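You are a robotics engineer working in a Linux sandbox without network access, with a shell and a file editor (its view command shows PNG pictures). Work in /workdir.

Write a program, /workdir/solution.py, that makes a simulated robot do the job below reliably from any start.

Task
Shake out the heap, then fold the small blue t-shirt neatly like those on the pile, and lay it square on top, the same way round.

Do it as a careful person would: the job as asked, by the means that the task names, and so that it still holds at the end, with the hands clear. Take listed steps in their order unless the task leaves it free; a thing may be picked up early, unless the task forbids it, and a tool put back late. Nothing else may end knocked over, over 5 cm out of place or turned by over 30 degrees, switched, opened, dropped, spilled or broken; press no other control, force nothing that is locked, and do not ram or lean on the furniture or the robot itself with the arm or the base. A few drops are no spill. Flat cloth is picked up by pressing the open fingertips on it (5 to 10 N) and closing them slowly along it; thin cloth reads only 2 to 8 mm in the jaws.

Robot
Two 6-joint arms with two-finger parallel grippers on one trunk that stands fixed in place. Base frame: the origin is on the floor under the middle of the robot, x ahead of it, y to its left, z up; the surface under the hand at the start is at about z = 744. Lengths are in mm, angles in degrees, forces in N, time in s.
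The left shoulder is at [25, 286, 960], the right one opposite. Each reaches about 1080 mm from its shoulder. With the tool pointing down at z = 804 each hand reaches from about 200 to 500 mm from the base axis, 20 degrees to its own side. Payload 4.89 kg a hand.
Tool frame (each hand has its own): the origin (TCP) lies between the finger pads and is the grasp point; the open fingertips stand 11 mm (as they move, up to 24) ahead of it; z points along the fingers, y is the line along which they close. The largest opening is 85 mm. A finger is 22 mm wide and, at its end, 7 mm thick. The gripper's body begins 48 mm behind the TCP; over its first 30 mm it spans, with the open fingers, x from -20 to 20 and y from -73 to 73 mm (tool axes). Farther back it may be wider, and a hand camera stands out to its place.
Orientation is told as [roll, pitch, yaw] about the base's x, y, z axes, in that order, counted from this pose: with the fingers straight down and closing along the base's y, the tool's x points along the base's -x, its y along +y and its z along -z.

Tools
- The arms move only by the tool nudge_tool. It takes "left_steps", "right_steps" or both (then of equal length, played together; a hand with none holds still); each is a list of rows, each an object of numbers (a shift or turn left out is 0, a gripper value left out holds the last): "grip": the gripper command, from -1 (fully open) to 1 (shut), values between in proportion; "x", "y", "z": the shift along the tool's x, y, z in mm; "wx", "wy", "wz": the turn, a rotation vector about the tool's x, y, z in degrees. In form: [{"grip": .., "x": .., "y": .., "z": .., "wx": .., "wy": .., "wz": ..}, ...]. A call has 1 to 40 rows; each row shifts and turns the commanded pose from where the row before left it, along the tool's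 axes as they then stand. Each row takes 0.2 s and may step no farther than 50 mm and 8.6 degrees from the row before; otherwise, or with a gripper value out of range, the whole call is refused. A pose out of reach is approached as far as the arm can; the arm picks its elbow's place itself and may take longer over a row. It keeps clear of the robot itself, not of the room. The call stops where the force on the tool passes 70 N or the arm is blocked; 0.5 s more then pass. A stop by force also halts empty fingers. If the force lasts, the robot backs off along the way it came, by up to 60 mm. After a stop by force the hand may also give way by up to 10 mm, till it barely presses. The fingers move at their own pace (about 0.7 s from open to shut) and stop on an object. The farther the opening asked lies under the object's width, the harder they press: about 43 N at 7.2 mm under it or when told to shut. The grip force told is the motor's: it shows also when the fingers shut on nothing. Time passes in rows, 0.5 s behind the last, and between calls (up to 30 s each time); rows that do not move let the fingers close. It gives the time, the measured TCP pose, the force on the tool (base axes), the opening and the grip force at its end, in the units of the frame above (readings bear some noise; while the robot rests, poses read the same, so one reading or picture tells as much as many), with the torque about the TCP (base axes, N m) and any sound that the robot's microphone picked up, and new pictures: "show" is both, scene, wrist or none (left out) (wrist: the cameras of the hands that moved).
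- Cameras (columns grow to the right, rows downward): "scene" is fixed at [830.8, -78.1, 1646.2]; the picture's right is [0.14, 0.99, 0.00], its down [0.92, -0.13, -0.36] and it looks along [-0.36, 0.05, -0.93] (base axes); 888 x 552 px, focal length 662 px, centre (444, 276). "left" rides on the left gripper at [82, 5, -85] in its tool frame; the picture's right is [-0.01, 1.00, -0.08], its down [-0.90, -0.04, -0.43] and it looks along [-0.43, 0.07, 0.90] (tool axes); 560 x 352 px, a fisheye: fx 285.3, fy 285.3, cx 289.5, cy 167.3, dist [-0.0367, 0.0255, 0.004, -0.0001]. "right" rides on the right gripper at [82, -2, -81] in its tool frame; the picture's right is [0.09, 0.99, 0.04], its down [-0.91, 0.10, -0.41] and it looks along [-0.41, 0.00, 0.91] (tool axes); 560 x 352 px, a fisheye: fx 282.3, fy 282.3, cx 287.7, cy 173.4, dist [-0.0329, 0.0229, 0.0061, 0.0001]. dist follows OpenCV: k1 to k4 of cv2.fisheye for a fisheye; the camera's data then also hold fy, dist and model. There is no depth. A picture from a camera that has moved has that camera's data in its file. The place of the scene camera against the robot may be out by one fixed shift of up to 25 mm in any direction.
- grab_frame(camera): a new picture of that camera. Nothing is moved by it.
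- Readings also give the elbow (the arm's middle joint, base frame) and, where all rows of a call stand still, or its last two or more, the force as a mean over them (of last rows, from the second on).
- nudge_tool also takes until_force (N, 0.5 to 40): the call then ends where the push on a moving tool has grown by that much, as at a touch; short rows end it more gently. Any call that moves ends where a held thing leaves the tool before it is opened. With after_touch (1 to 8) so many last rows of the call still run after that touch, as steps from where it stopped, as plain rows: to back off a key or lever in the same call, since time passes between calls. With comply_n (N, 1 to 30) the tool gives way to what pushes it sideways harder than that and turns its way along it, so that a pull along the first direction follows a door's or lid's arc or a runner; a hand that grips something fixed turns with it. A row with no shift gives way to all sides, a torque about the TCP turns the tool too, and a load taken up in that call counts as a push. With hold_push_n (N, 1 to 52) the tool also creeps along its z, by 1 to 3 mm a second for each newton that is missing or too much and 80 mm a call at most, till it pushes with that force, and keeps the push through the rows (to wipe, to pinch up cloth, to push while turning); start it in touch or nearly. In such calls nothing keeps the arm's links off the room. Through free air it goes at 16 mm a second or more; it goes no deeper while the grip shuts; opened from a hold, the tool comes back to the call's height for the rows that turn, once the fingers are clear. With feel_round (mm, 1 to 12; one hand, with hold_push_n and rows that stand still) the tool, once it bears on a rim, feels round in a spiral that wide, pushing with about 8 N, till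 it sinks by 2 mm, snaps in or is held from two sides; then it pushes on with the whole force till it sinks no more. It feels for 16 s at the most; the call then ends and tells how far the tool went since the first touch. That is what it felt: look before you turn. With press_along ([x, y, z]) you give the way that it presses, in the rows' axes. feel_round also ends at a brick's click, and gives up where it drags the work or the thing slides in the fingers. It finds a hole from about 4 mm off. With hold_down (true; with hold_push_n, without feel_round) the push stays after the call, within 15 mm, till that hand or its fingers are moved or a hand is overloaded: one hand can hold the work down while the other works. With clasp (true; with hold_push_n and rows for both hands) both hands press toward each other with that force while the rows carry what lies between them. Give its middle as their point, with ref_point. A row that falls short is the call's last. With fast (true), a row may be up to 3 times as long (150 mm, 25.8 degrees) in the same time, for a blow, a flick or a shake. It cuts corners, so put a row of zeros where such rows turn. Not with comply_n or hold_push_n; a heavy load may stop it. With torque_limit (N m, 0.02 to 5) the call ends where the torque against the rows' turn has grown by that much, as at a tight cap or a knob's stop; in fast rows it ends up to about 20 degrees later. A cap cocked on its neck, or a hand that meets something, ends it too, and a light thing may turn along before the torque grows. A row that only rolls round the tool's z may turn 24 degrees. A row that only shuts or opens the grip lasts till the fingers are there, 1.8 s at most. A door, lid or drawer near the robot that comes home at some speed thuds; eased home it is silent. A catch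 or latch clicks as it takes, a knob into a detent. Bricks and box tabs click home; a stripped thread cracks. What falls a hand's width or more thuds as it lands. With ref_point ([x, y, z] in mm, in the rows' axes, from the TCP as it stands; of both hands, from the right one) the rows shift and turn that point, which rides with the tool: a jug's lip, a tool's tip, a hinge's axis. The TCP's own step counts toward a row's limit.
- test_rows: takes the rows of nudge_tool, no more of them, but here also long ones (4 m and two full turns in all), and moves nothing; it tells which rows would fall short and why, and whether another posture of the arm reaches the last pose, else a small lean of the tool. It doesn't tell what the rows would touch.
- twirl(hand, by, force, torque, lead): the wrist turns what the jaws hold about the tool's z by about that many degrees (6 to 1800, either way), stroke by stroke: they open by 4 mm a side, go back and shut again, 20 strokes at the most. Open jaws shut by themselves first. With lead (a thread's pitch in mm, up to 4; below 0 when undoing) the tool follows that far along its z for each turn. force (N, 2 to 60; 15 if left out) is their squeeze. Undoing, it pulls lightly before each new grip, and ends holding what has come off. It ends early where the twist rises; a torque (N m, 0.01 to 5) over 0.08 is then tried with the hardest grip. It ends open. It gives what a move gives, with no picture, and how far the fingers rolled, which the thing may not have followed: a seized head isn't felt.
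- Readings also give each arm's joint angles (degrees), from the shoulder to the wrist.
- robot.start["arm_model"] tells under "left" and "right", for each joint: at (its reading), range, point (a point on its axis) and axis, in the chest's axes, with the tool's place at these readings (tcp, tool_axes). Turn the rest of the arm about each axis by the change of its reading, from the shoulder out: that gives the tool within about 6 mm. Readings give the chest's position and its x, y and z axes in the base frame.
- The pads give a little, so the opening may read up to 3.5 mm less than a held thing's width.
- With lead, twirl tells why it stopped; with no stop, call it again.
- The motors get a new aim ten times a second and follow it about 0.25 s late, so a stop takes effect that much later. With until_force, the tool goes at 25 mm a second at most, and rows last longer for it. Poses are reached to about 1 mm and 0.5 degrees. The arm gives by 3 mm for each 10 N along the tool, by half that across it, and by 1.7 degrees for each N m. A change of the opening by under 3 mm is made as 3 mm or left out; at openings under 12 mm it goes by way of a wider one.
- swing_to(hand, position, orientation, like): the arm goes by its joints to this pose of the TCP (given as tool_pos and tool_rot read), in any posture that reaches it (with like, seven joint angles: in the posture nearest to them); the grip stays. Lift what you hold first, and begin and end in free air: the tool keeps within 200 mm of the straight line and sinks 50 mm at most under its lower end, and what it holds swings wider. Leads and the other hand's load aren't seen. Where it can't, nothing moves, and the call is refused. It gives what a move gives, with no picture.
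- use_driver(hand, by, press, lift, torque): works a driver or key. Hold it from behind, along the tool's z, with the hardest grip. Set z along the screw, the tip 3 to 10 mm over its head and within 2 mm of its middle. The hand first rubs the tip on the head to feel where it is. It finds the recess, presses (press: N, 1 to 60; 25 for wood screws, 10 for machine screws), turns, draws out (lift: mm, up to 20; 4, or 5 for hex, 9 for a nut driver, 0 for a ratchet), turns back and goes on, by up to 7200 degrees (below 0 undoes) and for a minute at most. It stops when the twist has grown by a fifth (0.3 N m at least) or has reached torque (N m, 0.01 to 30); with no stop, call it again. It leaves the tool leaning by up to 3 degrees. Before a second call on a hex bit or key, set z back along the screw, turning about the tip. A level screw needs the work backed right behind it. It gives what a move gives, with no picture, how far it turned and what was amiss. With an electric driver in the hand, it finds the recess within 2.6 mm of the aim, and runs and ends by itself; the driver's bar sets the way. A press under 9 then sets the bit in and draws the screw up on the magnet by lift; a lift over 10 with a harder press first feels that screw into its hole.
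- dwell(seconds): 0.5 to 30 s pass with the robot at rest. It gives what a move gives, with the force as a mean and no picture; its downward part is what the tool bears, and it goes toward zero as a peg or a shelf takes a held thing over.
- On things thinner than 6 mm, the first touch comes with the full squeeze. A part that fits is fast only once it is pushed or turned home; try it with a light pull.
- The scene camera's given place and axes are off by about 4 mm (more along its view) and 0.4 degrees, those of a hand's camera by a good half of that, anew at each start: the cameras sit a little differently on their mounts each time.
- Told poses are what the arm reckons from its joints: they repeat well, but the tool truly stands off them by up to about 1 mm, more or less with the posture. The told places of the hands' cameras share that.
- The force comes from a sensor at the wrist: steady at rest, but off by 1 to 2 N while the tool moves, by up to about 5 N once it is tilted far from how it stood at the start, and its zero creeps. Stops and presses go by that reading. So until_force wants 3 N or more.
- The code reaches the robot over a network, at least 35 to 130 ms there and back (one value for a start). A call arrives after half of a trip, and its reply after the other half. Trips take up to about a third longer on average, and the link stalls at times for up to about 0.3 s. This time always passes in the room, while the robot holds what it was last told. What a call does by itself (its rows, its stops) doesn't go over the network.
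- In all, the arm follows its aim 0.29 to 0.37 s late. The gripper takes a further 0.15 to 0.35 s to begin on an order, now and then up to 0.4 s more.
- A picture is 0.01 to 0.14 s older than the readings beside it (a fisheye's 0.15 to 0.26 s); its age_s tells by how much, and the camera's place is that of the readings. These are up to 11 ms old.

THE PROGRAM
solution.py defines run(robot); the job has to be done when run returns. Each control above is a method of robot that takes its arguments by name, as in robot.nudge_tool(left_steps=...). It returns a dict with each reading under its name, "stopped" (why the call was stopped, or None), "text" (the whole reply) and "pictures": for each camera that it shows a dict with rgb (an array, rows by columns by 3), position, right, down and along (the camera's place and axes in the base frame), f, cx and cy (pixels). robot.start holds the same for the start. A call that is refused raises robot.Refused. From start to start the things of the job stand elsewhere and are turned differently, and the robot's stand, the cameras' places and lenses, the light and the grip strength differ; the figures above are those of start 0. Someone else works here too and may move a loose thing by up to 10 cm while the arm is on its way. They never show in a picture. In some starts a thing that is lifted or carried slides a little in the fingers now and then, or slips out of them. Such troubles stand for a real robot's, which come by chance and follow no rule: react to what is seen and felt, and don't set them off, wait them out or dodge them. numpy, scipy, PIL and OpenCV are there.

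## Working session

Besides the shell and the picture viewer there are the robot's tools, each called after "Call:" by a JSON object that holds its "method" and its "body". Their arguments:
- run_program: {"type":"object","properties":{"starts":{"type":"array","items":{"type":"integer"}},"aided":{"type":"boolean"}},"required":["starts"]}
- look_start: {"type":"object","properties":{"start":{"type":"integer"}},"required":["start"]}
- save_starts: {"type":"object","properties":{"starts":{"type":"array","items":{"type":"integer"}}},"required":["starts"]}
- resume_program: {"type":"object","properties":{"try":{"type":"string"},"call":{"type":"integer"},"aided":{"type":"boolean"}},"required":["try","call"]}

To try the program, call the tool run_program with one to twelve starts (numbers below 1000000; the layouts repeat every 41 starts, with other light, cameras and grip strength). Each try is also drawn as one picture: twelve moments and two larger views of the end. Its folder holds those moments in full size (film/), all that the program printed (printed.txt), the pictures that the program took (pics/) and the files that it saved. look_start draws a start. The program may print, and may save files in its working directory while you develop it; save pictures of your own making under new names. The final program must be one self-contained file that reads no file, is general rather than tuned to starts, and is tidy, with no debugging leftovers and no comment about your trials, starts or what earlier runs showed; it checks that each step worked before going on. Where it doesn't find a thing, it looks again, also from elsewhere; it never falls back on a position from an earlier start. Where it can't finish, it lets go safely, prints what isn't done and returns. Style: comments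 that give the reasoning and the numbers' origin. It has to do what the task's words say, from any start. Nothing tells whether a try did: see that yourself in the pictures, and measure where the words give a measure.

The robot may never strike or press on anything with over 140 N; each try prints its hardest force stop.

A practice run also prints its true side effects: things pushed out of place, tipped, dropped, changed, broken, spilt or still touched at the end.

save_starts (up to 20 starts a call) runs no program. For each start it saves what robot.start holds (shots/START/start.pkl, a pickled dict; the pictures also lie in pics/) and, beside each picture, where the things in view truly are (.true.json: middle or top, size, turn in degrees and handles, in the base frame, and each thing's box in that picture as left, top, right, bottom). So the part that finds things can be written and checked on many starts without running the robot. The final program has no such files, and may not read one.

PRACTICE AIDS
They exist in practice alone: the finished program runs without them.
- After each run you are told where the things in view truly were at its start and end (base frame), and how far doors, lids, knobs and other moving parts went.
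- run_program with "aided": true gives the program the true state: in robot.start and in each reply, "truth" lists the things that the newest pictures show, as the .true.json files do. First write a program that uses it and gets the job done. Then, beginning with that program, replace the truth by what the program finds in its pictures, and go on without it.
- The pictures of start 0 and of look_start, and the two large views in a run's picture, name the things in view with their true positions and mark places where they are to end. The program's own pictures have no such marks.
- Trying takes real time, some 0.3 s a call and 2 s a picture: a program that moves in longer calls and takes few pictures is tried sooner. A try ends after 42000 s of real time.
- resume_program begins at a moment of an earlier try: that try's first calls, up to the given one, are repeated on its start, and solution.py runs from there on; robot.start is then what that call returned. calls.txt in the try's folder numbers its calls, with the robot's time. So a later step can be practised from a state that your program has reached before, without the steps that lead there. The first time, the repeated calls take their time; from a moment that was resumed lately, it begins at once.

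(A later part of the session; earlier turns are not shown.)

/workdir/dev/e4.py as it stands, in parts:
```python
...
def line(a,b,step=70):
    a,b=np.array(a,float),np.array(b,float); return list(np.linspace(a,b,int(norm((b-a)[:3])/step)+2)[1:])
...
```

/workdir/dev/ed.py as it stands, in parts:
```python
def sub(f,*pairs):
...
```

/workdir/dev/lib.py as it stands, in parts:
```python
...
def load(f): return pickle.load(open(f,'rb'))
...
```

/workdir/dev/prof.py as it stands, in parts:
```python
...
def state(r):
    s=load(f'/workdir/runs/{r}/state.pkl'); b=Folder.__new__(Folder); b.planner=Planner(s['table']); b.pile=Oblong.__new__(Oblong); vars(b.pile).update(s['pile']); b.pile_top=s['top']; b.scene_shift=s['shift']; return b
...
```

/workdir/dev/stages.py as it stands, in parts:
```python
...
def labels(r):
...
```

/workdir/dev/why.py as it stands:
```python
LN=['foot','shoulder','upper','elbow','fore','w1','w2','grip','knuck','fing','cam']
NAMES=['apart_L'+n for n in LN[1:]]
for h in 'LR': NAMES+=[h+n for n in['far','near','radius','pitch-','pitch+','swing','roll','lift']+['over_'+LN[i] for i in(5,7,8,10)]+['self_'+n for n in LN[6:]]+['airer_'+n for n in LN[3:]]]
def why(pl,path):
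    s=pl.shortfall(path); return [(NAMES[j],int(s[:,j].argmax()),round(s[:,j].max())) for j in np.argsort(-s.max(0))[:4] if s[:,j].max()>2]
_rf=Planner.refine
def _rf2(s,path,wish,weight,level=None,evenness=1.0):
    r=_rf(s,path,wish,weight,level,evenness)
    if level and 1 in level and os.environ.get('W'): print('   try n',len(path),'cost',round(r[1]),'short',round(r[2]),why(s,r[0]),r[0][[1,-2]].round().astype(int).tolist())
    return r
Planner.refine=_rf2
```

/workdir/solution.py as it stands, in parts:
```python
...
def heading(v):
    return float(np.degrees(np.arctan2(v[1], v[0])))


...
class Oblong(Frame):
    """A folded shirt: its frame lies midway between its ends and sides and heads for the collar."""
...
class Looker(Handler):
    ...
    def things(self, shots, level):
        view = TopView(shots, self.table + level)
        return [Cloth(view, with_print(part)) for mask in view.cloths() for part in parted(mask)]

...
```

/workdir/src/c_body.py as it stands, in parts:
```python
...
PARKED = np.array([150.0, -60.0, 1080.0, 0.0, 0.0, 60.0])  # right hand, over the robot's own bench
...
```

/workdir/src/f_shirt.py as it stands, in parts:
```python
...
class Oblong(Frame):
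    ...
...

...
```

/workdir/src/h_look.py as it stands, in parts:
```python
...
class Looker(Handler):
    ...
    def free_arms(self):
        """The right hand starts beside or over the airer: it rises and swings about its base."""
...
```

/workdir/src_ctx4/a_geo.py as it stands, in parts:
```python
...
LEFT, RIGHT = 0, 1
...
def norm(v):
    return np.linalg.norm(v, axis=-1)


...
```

```bash
cd /workdir; cat src/j_spread.py src/k_fold.py
```

```text
# ---------------------------------------------------------------- shaking out

# Each laying starts with the hem of what hangs just clear of the table and goes farther
# than it sinks, so that the table's drag pulls the cloth smooth.
ROUGH_LAYING = Laying([(400, 410), (380, 350), (50, 40), (0, 10)],
                      both_sides([(0, 0), (0, 250), (150, 230), (320, 160)]), angles=range(70, 121, 10), lean=0)
HEM_LAYING = Laying([(470, 445), (450, 405), (45, 38), (0, 10)],
                    both_sides([(0, 0), (0, 156), (200, 156), (300, 235), (420, 80)]), angles=range(60, 101, 10))
SWAP_LAYING = Laying([(200, 440), (250, 220), (45, 38), (0, 10)], both_sides([(0, 0), (0, 156), (300, 200)]),
                     [(10, -145, 0), (10, 145, 0)], range(-20, 11, 10))


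class Spreader(Layer):
    """Gets the shirt from any state to lying flat and face up."""

    def leaned_clear(self, path):
        """The same places, with the hands leaned as far as the arms' room asks."""
        path = np.array(path)
        return self.planner.refine(path, path, np.tile([Planner.FIXED] * 3 + [0.1] * 3, (len(path), 2, 1)))[0]

    def shake(self, hands, sideways):
        one, other, top = self.leaned_clear([self.shifted(hands, [*side * sideways, -45 * abs(side)]) for side in (1, -1, 0)])
        if abs(top - self.aim).max() > 3:
            self.play([top])
        self.play([one, one, other, other] * 2 + [top] * 4, fast=True)
        self.check_hold(hands)

    def draw_out(self, spots, level=0.0):
        """Lifts the shirt by the first of the (place, way in) spots in reach, shakes it and draws it
        out along the table. With a level, the jaws shut at that height and don't press."""
        top = np.array([560, 330])
        for grip, inward in spots:
            lift = filled([[*grip, level, 0, 0, 0], [*(0.75 * grip + 0.25 * top), 300 + 2 * level, 0, 0, 0], [*top, 560, 0, 0, 0]])
            down = filled([lift[-1], [500, 280, 470, 0, 0, 0], [490, 690, 70, 0, 0, 0], [490, 760, 10, 0, 0, 0]])
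            plan = self.plan_carry({LEFT: np.vstack([lift, down[1:]])}, {LEFT: heading(inward)}, (0, -45, 45, 90))
            if plan:
                break
        else:
            raise OutOfReach("no edge of the shirt is in reach")
        path = plan[1]
        if level:
            self.way = path
            self.travel(path[0], opening={LEFT: 50})
            self.play(path[1:2], speed=60)
            self.set_jaws([LEFT], 0)
        else:
            self.pinch(path, [LEFT], 40, 25)
        self.expected = WORK_MIDDLE + [0, 50]
        self.play(path[2:len(lift) + 1])
        self.check_hold([LEFT])
        self.shake([LEFT], np.array([0, 65]))
        self.lay(path[len(lift) + 1:], [LEFT])

    def draw_out_by_rim(self, shirt, tips):
        """Takes a tip that is clear of the pile; a shirt that has none is plucked off the pile."""
        spots = [(tip + 20 * shirt.inward(tip), shirt.inward(tip)) for tip in tips if self.from_pile(tip) > 60]
        if spots:
            self.draw_out(spots)
        else:
            self.draw_out([(self.pile.place([-60, 0]), toward(self.pile.angle))], self.pile_top + 10)

    def spread(self, plan, opening, height, feel_taut=False):
        """Lifts the shirt by two points, pulls it taut between them, shakes it and lays it out."""
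        self.pinch(plan.path, BOTH, opening, height)
        self.play(plan.path[2:plan.top + 1])
        self.check_hold(BOTH)
        line, down = unit(self.aim[LEFT, :3] - self.aim[RIGHT, :3]), plan.path[plan.top + 1:].copy()
        if feel_taut:
            wide = down[0].copy()
            wide[LEFT, :3] += 55 * line
            self.play(self.leaned_clear([wide]), speed=25, until_force=3)
            # 3 N stretch the knit by some 8 mm, which it is given back.
            down[:, LEFT, :3] += (np.subtract(*(self.aim - down[0])[:, :3]) @ line - 8) * line
            down = self.leaned_clear(down)
        self.play(down[:1], speed=100)
        self.shake(BOTH, 25 * turned(line[:2], 90))
        self.held, self.trail = down[-2, :, :2], toward(plan.site.angle)
        self.expected = self.held.mean(0) + 180 * self.trail
        self.lay(down[1:], BOTH)

    def spread_roughly(self, shirt, tips):
        """Gives the hand that took the first tip."""
        inward = np.array([shirt.inward(tip) for tip in tips])
        grips = tips + 20 * inward
        order = [0, 1] if (tips[0] - tips[1]) @ toward(75) > 0 else [1, 0]
        left, right = grips[order]
        plans = self.pair_plans(left, right, [heading(v) for v in inward[order]], turned(unit(left - right), 90),
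                                ROUGH_LAYING, (0, -45, 45, 90), span=445)
        self.spread(cheapest(plans), 40, 20, feel_taut=True)
        return order[0]

    def spread_by_hem(self, shirt, hem, laying, flips):
        """Lays the shirt out from the corners of its hem, turned over or not as flips allows."""
        outward = turned(unit([[-1, -1], [-1, 1]]), hem.angle)
        grips = [shirt.nearest(corner + 30 * out) - 14 * out
                 for corner, out in zip(hem.place([[0, -HALF_BODY], [0, HALF_BODY]]), outward)]
        # The jaws close square to the hem; held otherwise, it rolls up.
        plans = [plan for left, right in (grips[::-1] if flip else grips for flip in flips)
                 for plan in self.pair_plans(left, right, [hem.angle] * 2, turned(unit(left - right), 90),
                                             laying, (0, -35, 35, 90), span=2 * HALF_BODY - 24)]
        self.spread(cheapest(plans), 32, 12)

    def find_hem(self, shirt, last):
        """The hem trails behind a shirt that was held by its ends, and leads one that was held by it."""
        for misfit, hem in shirt.matches(HEM):
            if last in ("ends", "apex", "apex again"):
                fits = misfit < (12 if shirt.area > 90000 else 7) and toward(hem.angle) @ self.trail < -0.7
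            elif last in ("turned", "laid"):
                fits = misfit < 12 and toward(hem.angle) @ self.trail > 0.7
            else:
                fits = misfit < 5 and last != "stuck"
            if fits:
                return hem
        return None

    def lay_flat(self):
        """Works from whatever can be gripped toward the hem's corners: one tip, the two ends of the
        drawn-out shirt, the point that then hangs lowest, the hem. Gives the shirt, its hem and its yoke."""
        last, hand, layings = None, None, 0
        for _ in range(16):
            shirt = self.find_shirt()
            hem = shirt and self.find_hem(shirt, last)
            face_up = hem and shirt.print_area > (3000 if last == "laid" else 1000)
            try:
                if last == "laid" and face_up:
                    for misfit, yoke in shirt.matches(YOKE):
                        if misfit < 5 and (abs(hem.local(yoke.origin) - [LENGTH, 0]) < [22, 45]).all():
                            return shirt, hem, yoke
                if last == "turned" and hem:
                    self.spread_by_hem(shirt, hem, HEM_LAYING, [not face_up])
                    last, layings = "laid", layings + 1
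                elif hem and not (last == "laid" and layings % 3 == 0):  # what three layings don't cure needs a new start
                    # With the hem pointing away from the robot, either hand can take either corner next.
                    self.spread_by_hem(shirt, hem, SWAP_LAYING, [False, True])
                    last = "turned"
                elif shirt and last in ("ends", "apex"):
                    apex, line = shirt.rim[(shirt.rim @ self.trail).argmax()], unit(np.subtract(*self.held))
                    ends = [shirt.nearest(self.held[LEFT] + 40 * line), shirt.nearest(self.held[RIGHT] - 40 * line)]
                    other = max(ends, key=lambda end: norm(end - apex)) if last == "ends" else ends[hand]
                    hand = self.spread_roughly(shirt, np.array([apex, other]))
                    last = "apex" if last == "ends" else "apex again"
                elif shirt and (last == "drawn again" or last == "drawn" and norm(np.subtract(*shirt.ends())) > 400):
                    self.spread_roughly(shirt, shirt.ends())
                    last = "ends"
                elif shirt and last == "drawn":
                    self.draw_out_by_rim(shirt, sorted(shirt.ends(), key=lambda end: end[1]))
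                    last = "drawn again"
                else:
                    self.draw_out_by_rim(shirt, shirt.tips() if shirt else [])
                    last = "drawn"
            except Trouble as trouble:
                self.recover(trouble)
                last = "stuck" if isinstance(trouble, OutOfReach) else None
        raise Trouble("the shirt did not come to lie flat")


# ---------------------------------------------------------------- folding and stacking

# The later pairs: the top of the second fold's arch, the shoulders, the hem.
FLAP_LAYING = Laying([(365, 360), (350, 325), (45, 45), (0, 12)],
                     [(-15, -200), (-15, 205), (230, 205), (230, -40), (320, -110), (150, -245)],
                     [(161, 190, 50), (161, -100, 95), (10, -195, 0), (135, -195, 0), (10, 210, 0), (135, 210, 0)],
                     range(-40, 6, 5))
HALF_FOLDED = 89.0  # half the width of the shirts on the pile
ATTEMPTS = 6


def demand(what, **limits):
    """Raises unless each measure, given as (value, least, most), is within its limits."""
    missed = [f"{name} {value:.0f}" for name, (value, least, most) in limits.items() if not least <= value <= most]
    if missed:
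        raise Trouble(f"{what} ({', '.join(missed)})")


class Folder(Spreader):
    """Folds like the pile: both sides behind, then in half with the collar on top."""

    def look_again(self, level, height=440, folded=False):
        shirt = self.find_shirt(level, height, folded)
        if not shirt:
            raise Trouble("the shirt is not in view")
        return shirt

    def fold_over(self, choices, inward, opening, sweep):
        """Pinches an edge, closing along inward, and follows the first pair of tracks in reach."""
        for slack, tracks in itertools.product((SLACK, 20), choices):
            plan = self.plan_carry(dict(enumerate(tracks)), dict.fromkeys(BOTH, heading(inward)), (0, -20, 20), slack)
            if plan:
                self.pinch(plan[1], BOTH, opening, 16, sweep * inward)
                self.lay(plan[1][2:], BOTH, 150)
                return
        raise OutOfReach("the fold is out of reach")

    def fold_first_side(self, shirt, hem, yoke):
        """Lifted by the ends of its fold line, the side falls against the back. The shirt is laid face
        down. Gives the frame of that line."""
        left = shirt.nearest(hem.place([0, HALF_FOLDED])) + 11 * toward(hem.angle)  # half a finger's width in
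        right = yoke.place([-35, HALF_FOLDED + 3])
        trail = turned(unit(right - left), 90)
        plan = cheapest(self.pair_plans(left, right, [heading(trail)] * 2, trail, FLAP_LAYING, (0, -25, 25)))
        self.pinch(plan.path, BOTH, 32, 12)
        self.expected = plan.site.place([140, 0])
        self.lay(plan.path[2:], BOTH, 180)
        return Frame(plan.site.origin, plan.site.angle - 90)

    def check_first_side(self, held):
        """Gives the shirt, its folded edge, which heads for the collar, and the collar's distance from that."""
        shirt = self.look_again(4)
        along, aside = held.local(shirt.rim).T
        fold = np.argsort(np.where(abs(along) < 165, aside, np.inf))[:160]  # the rim between the grips
        slope, offset = np.polyfit(along[fold], aside[fold], 1)
        edge = Frame(held.place([0, offset]), held.angle + np.degrees(np.arctan(slope)))
        collar = min((edge.local(frame.origin) for misfit, frame in shirt.matches(COLLAR) if misfit < 3),
                     key=lambda place: norm(place - [230, HALF_FOLDED]), default=np.zeros(2))
        demand("the first fold is uneven", bend=(np.ptp(aside[fold] - slope * along[fold]), 0, 22),
               collar=(collar[1] - HALF_FOLDED, -20, 10), span=(np.ptp(aside) - HALF_SPAN, 0, HALF_FOLDED + 25))
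        return shirt, edge, collar[1]

    def fold_second_side(self, seen, deeper):
        """Lays hem corner and sleeve over, so that the collar is left in the middle. The edges' loops make
        the strip some 20 mm narrower than the pile; it spreads by as much when it is carried there."""
        shirt, edge, collar = seen
        rim, over = edge.local(shirt.rim), toward(edge.angle - 90)
        corner, tip = rim[(rim @ [-1, 1]).argmax()], rim[rim[:, 1].argmax()]
        line = np.clip(2 * collar + 6, self.pile.width - 8, self.pile.width)
        lines = np.array([min(line, corner[1] - 64), line])  # a flap under 64 mm springs open again
        grips = np.array([corner + [13, -12 - deeper], tip + [0, -18 - deeper]])
        goals = np.c_[grips[:, 0], 2 * lines - grips[:, 1] + 4]
        self.fold_over([[arch(grip, goal, 18, -30 * SHARES ** 2 * over, top)
                         for grip, goal, top in zip(edge.place(grips), edge.place(goals), (0.42, low))]
                        for low in (0.35, 0.25, 0.17)], over, 32, 0)
        self.expected = edge.place([15, line / 2])
        return edge.angle

    def check_strip(self, angle):
        strip = Oblong(self.look_again(10), angle)
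        demand("the second fold is uneven", width=(strip.width - self.pile.width, -34, 5),
               length=(strip.length - LENGTH, -20, 35), taper=(strip.taper, -32, 32), bulge=(strip.bulge, 0, 14))
        return strip

    def fold_in_half(self, strip, deeper):
        """Lays the shoulders onto the hem. The hands lean a little as they pinch, so that the outer
        fingers are down on the table while the inner ones stand on the layers."""
        back, lanes = -toward(strip.angle), np.array([[0, -1], [0, 1]]) * (strip.width / 2 - 18)
        grips = np.array([strip.edge(lane, [1, 0]) for lane in lanes]) - [25 + deeper, 0]
        hem = np.mean([strip.edge(lane, [-1, 0])[0] for lane in lanes])
        goals = np.c_[hem + strip.length / 2 - grips[:, 0], grips[:, 1]]
        self.fold_over([[arch(grip, goal, 22, (8 * (1 - SHARES) - 25 * SHARES ** 2) * back, top)
                         for grip, goal in zip(strip.place(grips), strip.place(goals))] for top in (0.42, 0.3)],
                       back, 36, 8)
        self.expected = strip.place([-strip.length / 4, 0])
        return strip.angle + 180

    def check_packet(self, angle):
        """The print shows whether the front is centred and the halves are equal. The packet may look
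        short, as a collar that stands up here falls flat once it hangs."""
        packet = Oblong(self.look_again(18, 380, True), angle)
        what = "the folded shirt is not neat"
        demand(what, print=(100 * len(packet.printed) / len(self.pile.printed), 60, 170))
        front, aside = packet.print_place() - self.pile.print_place()
        demand(what, length=(packet.length - self.pile.length, -40, 22), width=(packet.width - self.pile.width, -30, 12),
               taper=(packet.taper, -35, 35), bulge=(packet.bulge, 0, 15), fill=(100 * packet.fill, 86, 104),
               front=(front, -14, 22), aside=(aside, -14, 14))
        return packet

    def stack(self, packet, deeper):
        """Hanging by the corners of its fold, the packet pulls itself smooth. Its collar end is let down
        on the pile's, and the hands sink back at 45 degrees, so that nothing slides on the pile."""
        self.pile, self.pile_top = self.find_pile(self.pile.origin)
        inward, lanes = toward(packet.angle), np.array([[0, 1], [0, -1]]) * (packet.width / 2 - 20)
        grips = np.array([packet.edge(lane, [-1, 0]) for lane in lanes]) + [18 + deeper, 0]
        hang = self.pile.length - 30  # the rest is in the jaws
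        laying = Laying(np.array([(hang + 10, hang + 55), (hang, hang), (40, 40), (0, 20)]) + [0, self.pile_top], lean=0)
        # The right side, folded last, spreads the most: hence 3 mm to the left.
        site = Frame(self.pile.place([20 + deeper - self.pile.length / 2, 3]), self.pile.angle)
        # Leaned by 25 degrees, the outer fingers scoop under the fold.
        plan = cheapest(self.pair_plans(*packet.place(grips), [packet.angle] * 2, inward, laying, (0, -20, 20),
                                        site=site, lean=25 * inward, peel=130))
        self.pinch(plan.path, BOTH, 44, 24, 10 * inward, 8)
        self.play(plan.path[2:plan.top + 1], 120)
        self.check_hold(BOTH)
        if self.pile_moved([(self.picture(hand), self.aim) for hand in HANDS]):
            raise Trouble("the pile has been moved")
        self.expected = self.pile.origin
        self.lay(plan.path[plan.top + 1:], BOTH, 80)

    def check_stack(self):
        """The limits are the brief's 25 mm, less what the camera may be out by."""
        stack, top = self.find_pile(self.pile.origin, self.pile_top + 15)
        rim = self.pile.local(stack.place(stack.rim))
        beyond = np.array([self.pile.rim.min(0) - rim.min(0), rim.max(0) - self.pile.rim.max(0)])
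        along, aside = self.pile.local(stack.place(stack.printed.mean(0))) - self.pile.printed.mean(0)
        demand("the shirt is not square on the pile", height=(top - self.pile_top, 10, 50),
               overhang=(beyond.max(), -20, 18), longer=(beyond[:, 0].sum(), -20, 20), wider=(beyond[:, 1].sum(), -20, 20),
               along=(along, -20, 20), aside=(aside, -15, 15))

    def persist(self, check, step, known):
        """A step that fails is taken back and tried with a deeper grip, while the shirt passes its check."""
        for deeper in (0, 5, 10):
            seen = check(known)
            try:
                return step(seen, deeper)
            except Trouble as trouble:
                self.recover(trouble)
        raise Trouble("a step failed three times")

    def fold_and_stack(self):
        held = self.fold_first_side(*self.lay_flat())
        angle = self.persist(self.check_first_side, self.fold_second_side, held)
        angle = self.persist(self.check_strip, self.fold_in_half, angle)
        self.persist(self.check_packet, self.stack, angle)
        self.check_stack()


def run(robot):
    job = Folder(robot, TABLE_GUESS)
    for _ in range(ATTEMPTS):
        try:
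            if not job.pile:
                job.prepare()
            job.fold_and_stack()
            print("The shirt lies folded on the pile.")
            return
        except Trouble as trouble:
            job.recover(trouble)
    print("Not done: the shirt does not lie neatly folded on the pile.")
```

```bash
cd /workdir/dev; for f in mk.sh ed.py dbg.py keys.py e10.py t11.py dry.sh acts.sh chk.sh fin.py; do echo "=== $f"; cat $f; done
```

```text
=== mk.sh
cd /workdir/dev; cat ../src/[a-y]_*.py dbg.py keys.py "$@" > ../solution.py
=== ed.py
def sub(f,*pairs):
    p=f if '/' in f else '/workdir/src/'+f+'.py'; s=open(p).read()
    for a,b in zip(pairs[::2],pairs[1::2]):
        if isinstance(a,tuple):
            i=s.index(a[0]); j=s.index(a[1],i+1) if a[1] else len(s); s=s[:i]+b+s[j:]
        else:
            assert s.count(a)==1,(s.count(a),a); s=s.replace(a,b)
    open(p,'w').write(s)
=== dbg.py
# ---- development logging
import time as _time, pickle as _pickle, os as _os, traceback as _tb
_LOG=open("log.txt","w"); _T0=_time.time(); _N=[0]; _TRUTH={}; _B=[None]; LENIENT=[]
np.set_printoptions(precision=1,suppress=True,linewidth=200)
def log(*a): print(f"[{_time.time()-_T0:.0f}s]",*a,flush=True,file=_LOG)
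def _note(r):
    for t in r.get('truth') or []:
        if t['name'].startswith('small'): _TRUTH['shirt']=t
    P=[t for t in r.get('truth') or [] if t['name'].startswith('folded')]
    if P: _TRUTH['pile']=P
def dump(tag,**k):
    _N[0]+=1; _pickle.dump(dict(k,truth=dict(_TRUTH)),open(f'd{_N[0]:03d}_{tag}.pkl','wb')); log('dump',_N[0],tag)
def wrapm(cls,name,before=None,after=None):
    f=getattr(cls,name)
    def g(s,*a,**k):
        if before: before(s,*a,**k)
        r=f(s,*a,**k)
        if after: after(s,r,*a,**k)
        return r
    setattr(cls,name,g)
def _sent(s,_,rows,**o):
    _B[0]=s; r=s.reply; H=list(rows); m=s.measured()
    log(f"  clk {r['clock']} n={len(rows[H[0]])} {o or ''}",*[f"{'LR'[h]} {m[h].round(1).tolist()} F{s.reading('force')[h].tolist()} w{s.reading('grip_width')[h]}" for h in H],(r['stopped'] or '')[:70])
wrapm(Body,'send',after=_sent)
def _pic(s,camera):
    _B[0]=s; r=s.robot.grab_frame(camera=camera); _note(r); return r['pictures'][camera]
Body.picture=_pic
wrapm(Looker,'shots',after=lambda s,r,*a:dump('look',shots=r,table=s.table))
wrapm(Looker,'pile_moved',after=lambda s,r,*a:r and log('pile_moved'))
wrapm(Body,'in_reach',after=lambda s,ok,path:ok or log('NOT IN REACH',path[[len(path)//2,-1]].round().tolist()))
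wrapm(Handler,'plan_carry',after=lambda s,p,*a,**k:log('plan',p and (round(p[0]),p[1][[1,-2]].round().astype(int).tolist())))
def hook(s,tag): dump('hang_'+tag,left=s.picture('left'),right=s.picture('right'),scene=s.picture('scene'),aim=s.aim.copy())
def tr(b,tag,f=None):
    t=_TRUTH.get('shirt'); f=f or Frame([0,0],0); g=lambda P:np.c_[f.local(np.array(P)[:,:2]),np.array(P)[:,2]-b.table].round().astype(int).tolist()
    if t: log('TR',tag,'top',round(t['top_z']-b.table),'own',g(t['own_corners']),'neck,c',g([t['neck'],t['centre']]),'box',g(t['corners']))
    if tag=='result' and 'pile' in _TRUTH: log('TR pile',[(g([p['centre']]),g(p['corners'])) for p in _TRUTH['pile']])
wrapm(Looker,'find_pile',after=lambda s,r,*a:log('PILE',r[0].origin,*[round(float(x),1) for x in(r[0].angle,r[0].length,r[0].width,r[1])],'fill',round(r[0].fill,2),'print',r[0].printed.mean(0)))
wrapm(Looker,'prepare',after=lambda s,r:(log('table',s.table,'bars',vars(s.planner.airer)),_pickle.dump(dict(table=s.table,airer=vars(s.planner.airer),pile=vars(s.pile),top=s.pile_top,shift=None),open('state.pkl','wb'))))
wrapm(Spreader,'find_hem',after=lambda s,r,shirt,last:log('HEM',last,bool(r),'area',shirt.area,'print',shirt.print_area,'whole',shirt.whole,[round(float(m[0]),1) for m in shirt.matches(HEM)[:2]],r and _TRUTH and r.local(np.array(_TRUTH['shirt']['own_corners'])[:2,:2]).round().tolist()))
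def _act(name): return lambda s,*a,**k:log('ACT',name,s.reply['clock'])
for _n,_l in dict(draw_out='draw',spread_roughly='rough',fold_first_side='first',fold_second_side='second',fold_in_half='half',stack='carry').items(): wrapm(Folder,_n,before=_act(_l))
wrapm(Folder,'spread_by_hem',before=lambda s,sh,hem,l,fl:log('ACT','hem' if l is HEM_LAYING else 'swap',s.reply['clock'],fl))
wrapm(Folder,'recover',before=lambda s,t:log('TROUBLE',t,_tb.format_exc()))
_dm=demand
def demand(what,**l):
    log('CHECK',what,*[f"{n}={v:.0f}{'' if a<=v<=b else '!'}" for n,(v,a,b) in l.items()])
    if not any(w in what for w in LENIENT): _dm(what,**l)
=== keys.py
def _key(r): return int(norm(np.array([[628, 134, 335, -197], [627, 282, 343, -182], [532, 178, 574, -272], [630, 157, 669, -334], [592, 328, 637, -216], [527, 191, 354, -160], [659, 274, 353, -161], [644, 392, 444, -166], [524, 344, 358, -148], [516, 222, 367, -125], [519, 211, 366, -127], [602, 237, 592, -258], [670, 266, 626, -364], [532, 178, 577, -311], [519, 212, 343, -181], [534, 291, 343, -182], [638, 322, 650, -267], [619, 192, 354, -160], [535, 168, 651, -298], [540, 300, 362, -140]])-[*r.start['left_tool_pos'][:2],*r.start['right_tool_pos'][:2]]).argmin())
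=== e10.py
def sides(b,c,h=150): dump('side',cams=[b.aim_camera(np.array([*(c+d),b.table+h+50]),l) for d,l in(([0,230],(-20,-55)),)])
wrapm(Folder,'check_strip',after=lambda s,r,*a:tr(s,'strip',r))
wrapm(Folder,'check_packet',after=lambda s,r,*a:tr(s,'packet',r))
wrapm(Folder,'check_stack',after=lambda b,r:(tr(b,'result',b.pile),sides(b,b.pile.origin),log('DONE',b.reply['clock'])))
=== t11.py
"""Dry run of the whole program on drawn shirts: t11.py STARTS"""
import os,fake,pickle,sys,numpy as np
os.makedirs('/tmp/w'+str(os.getpid()),exist_ok=True); src=open('../solution.py').read(); L=pickle.load(open('layouts.pkl','rb')); os.chdir('/tmp/w'+str(os.getpid())); exec(compile(src,'/workdir/solution.py','exec'))
def dump(*a,**k): pass
exec(open('/workdir/dev/why.py').read())
CUT=np.array(both_sides(NECKLINE+[(-115,247),(-191,193),(-178,156),(-430,156)]),float)
class V: pass
def drawn(poly,pr=None):
    v=V(); v.points=np.moveaxis(np.indices(CELLS),0,-1)*CELL+CORNER; m=np.zeros(CELLS,np.uint8); cv2.fillPoly(m,[to_cell(poly)[:,::-1].round().astype(np.int32)],1)
    v.seen=np.ones(CELLS,bool); v.blue=m*0.2
    if pr is not None: v.blue[norm(v.points-pr)<36]=-0.1
    return Cloth(v,m>0)
def rect(f,l,w,pr=None): return drawn(f.place(np.array([[1,1],[-1,1],[-1,-1],[1,-1]])*[l/2,w/2]),pr and f.place(pr))
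def home(b): b.aim_camera(np.array([*b.expected,b.table+440]),(4,0))
S={}
for n in('draw_out','spread_roughly','spread_by_hem','fold_first_side','fold_second_side','fold_in_half','stack'): wrapm(Folder,n,before=lambda s,*a,n=n:S.update(act=n,a=a))
_c=cheapest
def cheapest(p): S['plan']=_c(p); return S['plan']
def shirt_now(b,*_):
    home(b); act,a=S['act'],S['a']; P=CUT+[430,0]; Q=P.copy(); Q[:,0]=np.minimum(Q[:,0],320)
    if act is None: return drawn(np.array([[650,100],[750,100],[750,250],[650,250]]))
    if act=='draw_out': return drawn(np.array([[490,320],[430,500],[480,770],[560,500]]))
    if act=='spread_roughly': return drawn(Frame(b.held.mean(0)+300*b.trail,heading(-b.trail)).place(Q))
    if act=='spread_by_hem':
        f=Frame(b.held.mean(0)-12*b.trail,heading(b.trail)); S['n']+=1
        return drawn(f.place(P),f.place([270,0]) if S['n']>2 else None) if a[2] is HEM_LAYING else drawn(f.place(Q),f.place([250,0]) if S['n']<2 else None)
    if act=='fold_first_side': s=S['plan'].site; P=CUT+[232,82]; P[:,1]=np.maximum(P[:,1],0); return drawn(Frame(s.place([-12,0]),s.angle-90).place(P))
    if act=='fold_second_side': return rect(Frame(a[0][1].place([14,79]),a[0][1].angle),436,158)
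    if act=='fold_in_half': return rect(Frame(a[0].place([-112,0]),a[0].angle+180),212,172,[-50,0])
def prep(b):
    l=S['l']; b.planner.table=l['table']; b.play([[[560,450,1100,0,0,0],PARKED]]); b.planner.airer=Frame(*l['airer']) if 'airer' in l else Frame(l['bars'][0,0,:2],heading(l['bars'][1,1]-l['bars'][0,1]))
    b.pile=Oblong(rect(Frame(l['c'],l['az']),216,176,[-50,0]),l['az']); b.pile_top=41; b.expected=np.array([700,150.])
    b.find_pile=lambda n,lv=None:(b.aim_camera(np.array([*n,b.table+400]),(4,0)),(b.pile,80 if lv else 41))[1]
Looker.prepare=prep; Looker.find_shirt=shirt_now; ATTEMPTS=1
for k in map(int,sys.argv[1:]):
    S.update(act=None,a=None,l=L[k],n=0); _LOG.flush(); n0=len(open('log.txt').readlines()); print('---',k); run(fake.Fake(k,lambda *a:[])); _LOG.flush()
    T=[l.split('] ',1)[1].strip() for l in open('log.txt').readlines()[n0:] if l[0]=='[']
    if os.environ.get('V'): print('\n'.join(t for t in T if 'clk' not in t))
    else: print(' '.join(t.split()[1].strip('(,')+(t[t.index('[')+1:].replace(' ','') if T[T.index(t)-1][:8]=='ACT half' and '[' in t else '') for t in T if t[:4] in('plan','ACT ')),[t for t in T if 'LATE' in t or '!' in t])
=== dry.sh
cd /workdir/dev; export OMP_NUM_THREADS=1
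python3 t11.py 0 1 2 3 4 8 > /tmp/o1.txt 2>&1 &  python3 t11.py 5 6 7 9 10 11 > /tmp/o2.txt 2>&1; wait; cat /tmp/o1.txt /tmp/o2.txt | cut -c1-${1:-200}
=== acts.sh
# acts.sh RUN
for d in $(ls -d ../runs/$1_start* | sort -t t -k3 -n); do echo -n "${d##*start}: "; grep -hE "\] (ACT|TROUBLE|LATE|DONE)" $d/log.txt | sed 's/^\[[0-9]*s\] //; s/ACT \([a-z]*\).*/\1/; s/TROUBLE.*/!/' | paste -s -d' '; done
=== chk.sh
R=$1; shift; for k in "$@"; do echo "== $k"; grep -hE "TR (result)|CHECK the (folded|shirt)" ../runs/${R}_start$k/log.txt | grep -v print= | sed 's/^\[[0-9]*s\] //; s/ box.*//; s/CHECK.*neat/  P/; s/CHECK.*pile/  S/; s/TR result//; s/own \(\[\[[^]]*\], \[[^]]*\]\).*neck,c/hem \1/' | cut -c1-200 | paste -s -d' '; done | paste - -
=== fin.py
"""fin.py RUN k..: packet on the table, the stack upright with the pile's outline, a side view"""
from prof import *
cols=[]
for k in sys.argv[2:]:
    r=f'{sys.argv[1]}_start{k}'; L=labels(r); N=list(L); b=state(r); f=lambda n:f'/workdir/runs/{r}/d{n:03d}_look.pkl'
    for c in [n for n in N if 'carry' in L[n]]:
        n=N[N.index(c)+3:][:2]
        if len(n)<2 or '!' in L[N[N.index(c)+2]]: continue
        d=load(f(c)); C=min(b.things(d['shots'],18),key=lambda c:norm(c.middle-d['shots'][0][0]['position'][:2])); o=Oblong(C,heading(C.middle-C.printed.mean(0)))
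        mm=300/260; im=upright(f(n[1]),b.pile,52,mm=mm); cv2.polylines(im,[((b.pile.rim[:,::-1]+150)/mm).astype(np.int32)],True,(0,255,0),1)
        S=[cv2.resize(load(s)['cams'][0]['rgb'][0:260,160:420],(260,260)) for s in glob.glob(f'/workdir/runs/{r}/d{n[1]+1:03d}_side.pkl')]
        cols.append(grid([text(upright(f(c),o,18,mm=mm),f'{k}:{c}'),im]+S,1))
save(grid(cols,min(len(cols),int(os.environ.get('N',7)))))
```

```bash
cd /workdir/dev; grep -n "print_place" ../src/*.py; cat > /tmp/p.py <<'E'
from ed import sub
sub('f_shirt','''    def edge(self, inside, way):''','''    def print_place(self):
        """How far the print's tip lies from the folded end, and how far off the middle line."""
        return np.array([np.percentile(self.printed[:, 0], 95) + self.length / 2, self.printed[:, 1].mean()])

    def edge(self, inside, way):''')
sub('h_look','''        self.free_arms()
''','''        if norm(self.aim[RIGHT, :2] - PARKED[:2]) > 50:
            self.free_arms()
''')
E
PYTHONPATH=. python3 /tmp/p.py; sh mk.sh e10.py; time sh dry.sh 260
```

```text
../src/k_fold.py:104:        front, aside = packet.print_place() - self.pile.print_place()
--- 0
A step failed: the pile has been moved.
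A step failed: the shirt is not in view.
Not done: the shirt does not lie neatly folded on the pile.
draw 2 rough 7 swap 18 hem 73 swap 66 hem 84 first 70 second None 73 half 256[[373,444,744,0,-20,-110],[332,329,744,7,38,-90]],[[737,314,766,-31,1,-112],[696,199,766,11,-6,-85]]]) carry 45 []
--- 1
A step failed: the pile has been moved.
A step failed: the shirt is not in view.
Not done: the shirt does not lie neatly folded on the pile.
draw 2 rough 14 swap 29 hem 75 swap 70 hem 92 first 84 second None 83 half 315[[407,456,744,4,-7,-119],[347,349,744,12,39,-99]],[[743,267,766,-29,10,-119],[683,160,766,17,-17,-99]]]) carry 67 []
--- 2
A step failed: the pile has been moved.
A step failed: the shirt is not in view.
Not done: the shirt does not lie neatly folded on the pile.
draw 2 rough 9 swap 29 hem 67 swap 43 hem 70 first 50 second None 48 half 215[[373,404,733,-1,-25,-110],[332,289,733,7,26,90]],[[737,274,755,-37,-5,-109],[696,159,755,0,-15,90]]]) carry 88 []
--- 3
A step failed: the pile has been moved.
A step failed: the shirt is not in view.
Not done: the shirt does not lie neatly folded on the pile.
draw 2 rough 5 swap 15 hem 48 swap 19 hem 53 first 57 second 46 half 153[[393,404,746,1,-18,-110],[352,289,746,7,14,90]],[[757,274,768,-36,-3,-108],[716,159,768,0,-12,91]]]) carry 49 []
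--- 4
A step failed: the pile has been moved.
A step failed: the shirt is not in view.
Not done: the shirt does not lie neatly folded on the pile.
draw 2 rough 13 swap 27 hem 87 swap 107 hem 105 first 102 second 74 half 341[[373,484,743,-1,-9,-130],[332,369,743,5,41,-90]],[[737,354,765,-30,1,-131],[696,239,765,5,-4,-88]]]) carry 91 []
--- 8
A step failed: the pile has been moved.
A step failed: the shirt is not in view.
Not done: the shirt does not lie neatly folded on the pile.
draw 2 rough 14 swap 25 hem 80 swap 163 hem 85 first 141 second 111 half 401[[399,520,738,5,-4,-115],[348,410,738,5,42,-95]],[[749,360,760,-23,8,-115],[700,249,760,16,2,-94]]]) carry 60 []
--- 5
A step failed: the pile has been moved.
A step failed: the shirt is not in view.
Not done: the shirt does not lie neatly folded on the pile.
draw 2 rough 3 swap 11 hem 45 swap 10 hem 48 first 70 second None 73 half 206[[373,444,744,0,-20,-110],[332,329,744,7,38,-90]],[[737,314,766,-33,0,-112],[696,199,766,-1,4,-86]]]) carry 42 []
--- 6
A step failed: the pile has been moved.
A step failed: the shirt is not in view.
Not done: the shirt does not lie neatly folded on the pile.
draw 2 rough 14 swap 26 hem 86 swap 179 hem 97 first 121 second 96 half 381[[399,500,740,1,-15,65],[348,390,740,6,42,-95]],[[749,340,762,-35,-10,66],[700,229,762,8,-8,-96]]]) carry 61 []
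--- 7
A step failed: the pile has been moved.
A step failed: the shirt is not in view.
Not done: the shirt does not lie neatly folded on the pile.
draw 2 rough 3 swap 25 hem 40 swap 36 hem 45 first 111 second 80 half 207[[368,487,743,2,-18,-105],[337,369,743,3,41,-85]],[[741,389,765,-30,6,-104],[710,270,765,-4,15,-83]]]) carry 57 []
--- 9
A step failed: the pile has been moved.
A step failed: the shirt is not in view.
Not done: the shirt does not lie neatly folded on the pile.
draw 2 rough 18 swap 29 hem 100 swap 201 hem 90 first 119 second 89 half 420[[373,504,745,2,-11,-110],[332,389,745,1,43,-90]],[[737,374,767,-32,5,-110],[696,259,767,9,-1,-87]]]) carry 61 []
--- 10
A step failed: the pile has been moved.
A step failed: the shirt is not in view.
Not done: the shirt does not lie neatly folded on the pile.
draw 2 rough 9 swap 23 hem 49 swap 16 hem 50 first 88 second 66 half 210[[368,467,742,2,-21,-105],[337,349,742,4,38,-85]],[[741,369,764,-32,1,-106],[710,250,764,0,7,-82]]]) carry 54 []
--- 11
A step failed: the pile has been moved.
A step failed: the shirt is not in view.
Not done: the shirt does not lie neatly folded on the pile.
draw 2 rough 17 swap 24 hem 82 swap 105 hem 138 first 67 second None 63 half 280[[373,424,746,0,-22,-110],[332,309,746,7,33,-90]],[[737,294,768,-32,-2,-110],[696,179,768,14,-18,-85]]]) carry 66 []
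real	1m48.672s
user	3m31.904s
sys	0m1.755s
```

```bash
cd /workdir/dev; cat fake.py; cat t22.py; cat ../runs/013_start*/log.txt | grep "CHECK the folded" | cut -c1-200 | head -30
```

```text
"""Kinematic stand-in for the robot, to catch errors before a costly try."""
import pickle,numpy as np
from scipy.spatial.transform import Rotation as Rot
class Fake:
    class Refused(Exception): pass
    def __init__(s,start,pics):
        s.start=pickle.load(open(f'/workdir/shots/{start}/start.pkl','rb')); s.st=dict(s.start); s.pics=pics
        s.R={h:Rot.from_euler('xyz',s.st[h+'_tool_rot'],degrees=True).as_matrix()@np.diag([-1.,1,-1]) for h in('left','right')}
        s.mount={}
        for h in s.R:
            c=s.start['pictures'][h]; s.mount[h]={k:s.R[h].T@(c[k]-(np.array(s.st[h+'_tool_pos']) if k=='position' else 0)) for k in('position','right','down','along')}
    def nudge_tool(s,left_steps=None,right_steps=None,**o):
        s.st['stopped']=None; k=3 if o.get('fast') else 1
        for h,rows in(('left',left_steps),('right',right_steps)):
            if not rows: continue
            assert len(rows)<=40
            for i,r in enumerate(rows):
                d=np.array([r.get(a,0) for a in 'xyz'],float); w=np.array([r.get('w'+a,0) for a in 'xyz'],float)
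                if np.linalg.norm(d)>50*k or np.linalg.norm(w)>8.6*k: raise s.Refused(f'row too long {d} {w}')
                s.st[h+'_tool_pos']=(s.st[h+'_tool_pos']+s.R[h]@d).tolist(); s.R[h]=s.R[h]@Rot.from_rotvec(w,degrees=True).as_matrix()
                if 'grip' in r: s.st[h+'_grip_width']=max(3,(1-r['grip'])*42.5)
                if 'until_force' in o and i>=len(rows)//2-1: s.st['stopped']='changed by as much'; break
            s.st[h+'_tool_rot']=Rot.from_matrix(s.R[h]@np.diag([-1.,1,-1])).as_euler('xyz',degrees=True).tolist(); n=len(rows)
        s.st['clock']=round(s.st['clock']+0.2*n+0.6,1); return dict(s.st)
    def dwell(s,seconds): s.st['stopped']=None; return dict(s.st)
    def test_rows(s,**k): return {'text':'every row is in reach'}
    def grab_frame(s,camera):
        c=dict(s.start['pictures'][camera])
        if camera!='scene':
            for k,v in s.mount[camera].items(): c[k]=s.R[camera]@v+(np.array(s.st[camera+'_tool_pos']) if k=='position' else 0)
        truth=s.pics(s,c); return {'pictures':{camera:c},'truth':truth}
from prof import *
fa=0;n=0;det={50:[],90:[]};H=[]
for r in sorted(glob.glob('/workdir/runs/01[23]_start*')):
    b=state(r.split('/')[-1]); o=b.pile.origin.copy()
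    for f in glob.glob(r+'/*hang_over.pkl'):
        d=load(f); sh=[(d[h],d['aim']) for h in HANDS]
        if b.pile_moved(sh): print('FALSE hang',f)
        for m in det:
            det[m].append([])
            for a in range(0,360,90): b.pile.origin=o-m*toward(b.pile.angle+a); det[m][-1].append(b.pile_moved(sh))
        b.pile.origin=o
    for f in sorted(glob.glob(r+'/*look.pkl'))[3::2]:
        n+=1
        if b.pile_moved(load(f)['shots']): print('FALSE',f)
print(n,{m:np.mean(v,0).round(2) for m,v in det.items()})
for r in sorted(glob.glob('/workdir/runs/01[12]_start*')):
    L=labels(r.split('/')[-1]); b=state(r.split('/')[-1])
    for k in [k for k in L if 'first' in L[k]]:
        v=TopView(load(f'{r}/d{k:03d}_look.pkl')['shots'],b.table+4); C=Cloth(v,max(v.cloths(),key=np.sum)); H.append(C.matches(HEM)[0][1].local(C.matches(YOKE)[0][1].origin).round().astype(int).tolist())
print(H)
[4242s] CHECK the folded shirt is not neat print=95
[4242s] CHECK the folded shirt is not neat length=-17 width=-11 taper=-13 bulge=7 fill=97 aside=2 collar=-39! front=21!
[2356s] CHECK the folded shirt is not neat print=100
[2356s] CHECK the folded shirt is not neat length=-26! width=-10 taper=-29 bulge=8 fill=95 aside=-1 collar=-4 front=-22!
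[2678s] CHECK the folded shirt is not neat print=93
[2678s] CHECK the folded shirt is not neat length=-13 width=-10 taper=-1 bulge=10 fill=98 aside=-1 collar=-16! front=3
[2768s] CHECK the folded shirt is not neat print=101
[2768s] CHECK the folded shirt is not neat length=-14 width=-11 taper=0 bulge=5 fill=95 aside=-4 collar=-25! front=11
[2690s] CHECK the folded shirt is not neat print=96
[2690s] CHECK the folded shirt is not neat length=-17 width=-7 taper=3 bulge=3 fill=96 aside=-7 collar=-26! front=9
[4405s] CHECK the folded shirt is not neat print=98
[4405s] CHECK the folded shirt is not neat length=-18 width=-20 taper=2 bulge=5 fill=98 aside=-2 collar=-16! front=-2
[3981s] CHECK the folded shirt is not neat print=105
[3981s] CHECK the folded shirt is not neat length=-1 width=-8 taper=-3 bulge=3 fill=97 aside=-3 collar=-13 front=12
[3211s] CHECK the folded shirt is not neat print=102
[3211s] CHECK the folded shirt is not neat length=-11 width=-9 taper=-10 bulge=5 fill=97 aside=1 collar=-1 front=-10
[4608s] CHECK the folded shirt is not neat print=82
[4608s] CHECK the folded shirt is not neat length=-25! width=-22! taper=-6 bulge=6 fill=95 aside=-1 collar=-22! front=-3
```

```bash
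cd /workdir/dev; export OMP_NUM_THREADS=1; sed -i 's/^Looker.prepare=prep;/Looker.pile_moved=lambda *a:False; Looker.prepare=prep;/' t11.py; python3 t11.py 0 3 | cut -c1-150; cat prof.py lib.py | head -80; ls ../runs | tail -26; ls ../runs/013_start* -d | head -1 | xargs ls | head -60
```

```text
--- 0
The shirt lies folded on the pile.
draw 2 rough 7 swap 18 hem 73 swap 66 hem 84 first 70 second None 73 half 256[[373,444,744,0,-20,-110],[332,329,744,7,38,-90]],[[737,314,766,-31,1,-11
--- 3
The shirt lies folded on the pile.
draw 2 rough 5 swap 15 hem 48 swap 19 hem 53 first 57 second 46 half 153[[393,404,746,1,-18,-110],[352,289,746,7,14,90]],[[757,274,768,-36,-3,-108],[7
"""prof.py RUN k..: outlines of pile (green) and final stack (red) in the pile's frame"""
from close import *
def upright(f,fr,lv,r=150,mm=0.75):
    d=load(f); n=int(2*r/mm); g=np.moveaxis(np.indices((n,n)),0,-1)*mm-r; P=np.dstack([fr.place(g),np.full((n,n),d['table']+lv)]); best=np.zeros((n,n)); im=np.zeros((n,n,3),np.uint8)
    for cam,poses in d['shots']:
        p=project(cam,P); q=sample(TopView.clear_part(cam,poses),p); im[q>best]=cv2.remap(cam['rgb'],*np.moveaxis(p.astype(np.float32),-1,0),cv2.INTER_CUBIC)[q>best]; best=np.maximum(best,q*4)
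    return im
def state(r):
    s=load(f'/workdir/runs/{r}/state.pkl'); b=Folder.__new__(Folder); b.planner=Planner(s['table']); b.pile=Oblong.__new__(Oblong); vars(b.pile).update(s['pile']); b.pile_top=s['top']; b.scene_shift=s['shift']; return b
if __name__=='__main__':
  ims=[]
  for k in sys.argv[2:]:
    r=f'{sys.argv[1]}_start{k}'; L=labels(r); N=list(L); b=state(r)
    for c in [n for n in N if 'carry' in L[n]]:
        n=N[N.index(c)+3:][:2]
        if len(n)<2: continue
        f=f'/workdir/runs/{r}/d{n[1]:03d}_look.pkl'; d=load(f); im=upright(f,b.pile,52)
        C=min(b.things(d['shots'],52),key=lambda c:norm(c.middle-b.pile.origin)); R=b.pile.local(C.rim)
        for rim,col in((b.pile.rim,(0,255,0)),): cv2.polylines(im,[((rim[:,::-1]+150)/0.75).astype(np.int32)],True,col,1)
        pr=lambda R:[(int(R[abs(R[:,0]-x)<4,1].min()),int(R[abs(R[:,0]-x)<4,1].max())) for x in(-80,0,70)]+[int(R[:,0].min()),int(R[:,0].max())]
        print(k,'pile',pr(b.pile.rim),'stack',pr(R)); ims.append(text(im,f'{k}:{n[1]}'))
  save(grid(ims,min(len(ims),5)))
import glob,pickle,sys,os,time
exec(''.join(open(f).read() for f in sorted(glob.glob('/workdir/src/[a-y]_*.py'))))
def load(f): return pickle.load(open(f,'rb'))
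def save(im,name='m0'): cv2.imwrite(f'/workdir/pics/{name}.png',im[...,::-1])
def grid(ims,cols):
    h=max(i.shape[0] for i in ims);w=max(i.shape[1] for i in ims);r=(len(ims)+cols-1)//cols
    W=np.zeros((h*r,w*cols,3),np.uint8)
    for k,i in enumerate(ims): W[k//cols*h:k//cols*h+i.shape[0],k%cols*w:k%cols*w+i.shape[1]]=i
    return W
def px(p): return tuple(int(round(v)) for v in to_cell(p)[::-1])
def text(im,t,at=(3,12)):
    cv2.putText(im,t,at,0,0.42,(0,0,0),3); cv2.putText(im,t,at,0,0.42,(255,255,255),1); return im
011_start8
011_start9
012_start41
012_start42
012_start43
012_start44
012_start45
012_start46
012_start47
012_start48
012_start49
012_start50
012_start51
012_start52
013_start10
013_start11
013_start12
013_start13
013_start14
013_start15
013_start16
013_start17
013_start18
013_start19
013_start8
013_start9
calls.txt
d001_scene.pkl
d002_look.pkl
d003_look.pkl
d004_look.pkl
d005_look.pkl
d006_look.pkl
d007_look.pkl
d008_look.pkl
d009_look.pkl
d010_look.pkl
d011_look.pkl
d012_look.pkl
d013_look.pkl
d014_look.pkl
d015_look.pkl
d016_look.pkl
d017_look.pkl
d018_look.pkl
d019_look.pkl
d020_look.pkl
d021_look.pkl
d022_look.pkl
d023_look.pkl
d024_look.pkl
film
film.png
log.txt
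pics
printed.txt
solution.py
state.pkl
```

```bash
cd /workdir/dev; export OMP_NUM_THREADS=1; cat > t23.py <<'E'
from prof import *
for r in sorted(glob.glob('/workdir/runs/013_start*')):
    r=r.split('/')[-1]; L=labels(r); b=state(r)
    for c in [n for n in L if 'carry' in L[n]]:
        d=load(f'/workdir/runs/{r}/d{c:03d}_look.pkl'); C=min(b.things(d['shots'],18),key=lambda c:norm(c.middle-d['shots'][0][0]['position'][:2])); o=Oblong(C,heading(C.middle-C.printed.mean(0)))
        print(r,c,(o.print_place()-b.pile.print_place()).round(),b.pile.print_place().round(),round(o.length-b.pile.length))
E
python3 t23.py; grep -n "front" ../runs/013_start10/solution.py | head
```

```text
013_start11 21 [21.  2.] [94.  3.] -17
013_start12 12 [-22.  -1.] [94.  3.] -26
013_start13 13 [ 3. -1.] [96.  2.] -13
013_start14 13 [11. -4.] [95.  3.] -14
013_start16 13 [ 9. -7.] [94.  2.] -17
013_start17 21 [-2. -2.] [95.  3.] -18
013_start18 22 [12. -3.] [93.  2.] -1
013_start8 16 [-10.   1.] [94.  3.] -11
013_start9 24 [-3. -1.] [93.  2.] -25
1207:        """The print shows whether the front is centred and the collar lies flat."""
1216:               front=(packet.length - to_collar(packet) - self.pile.length + to_collar(self.pile), -16, 12))
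```

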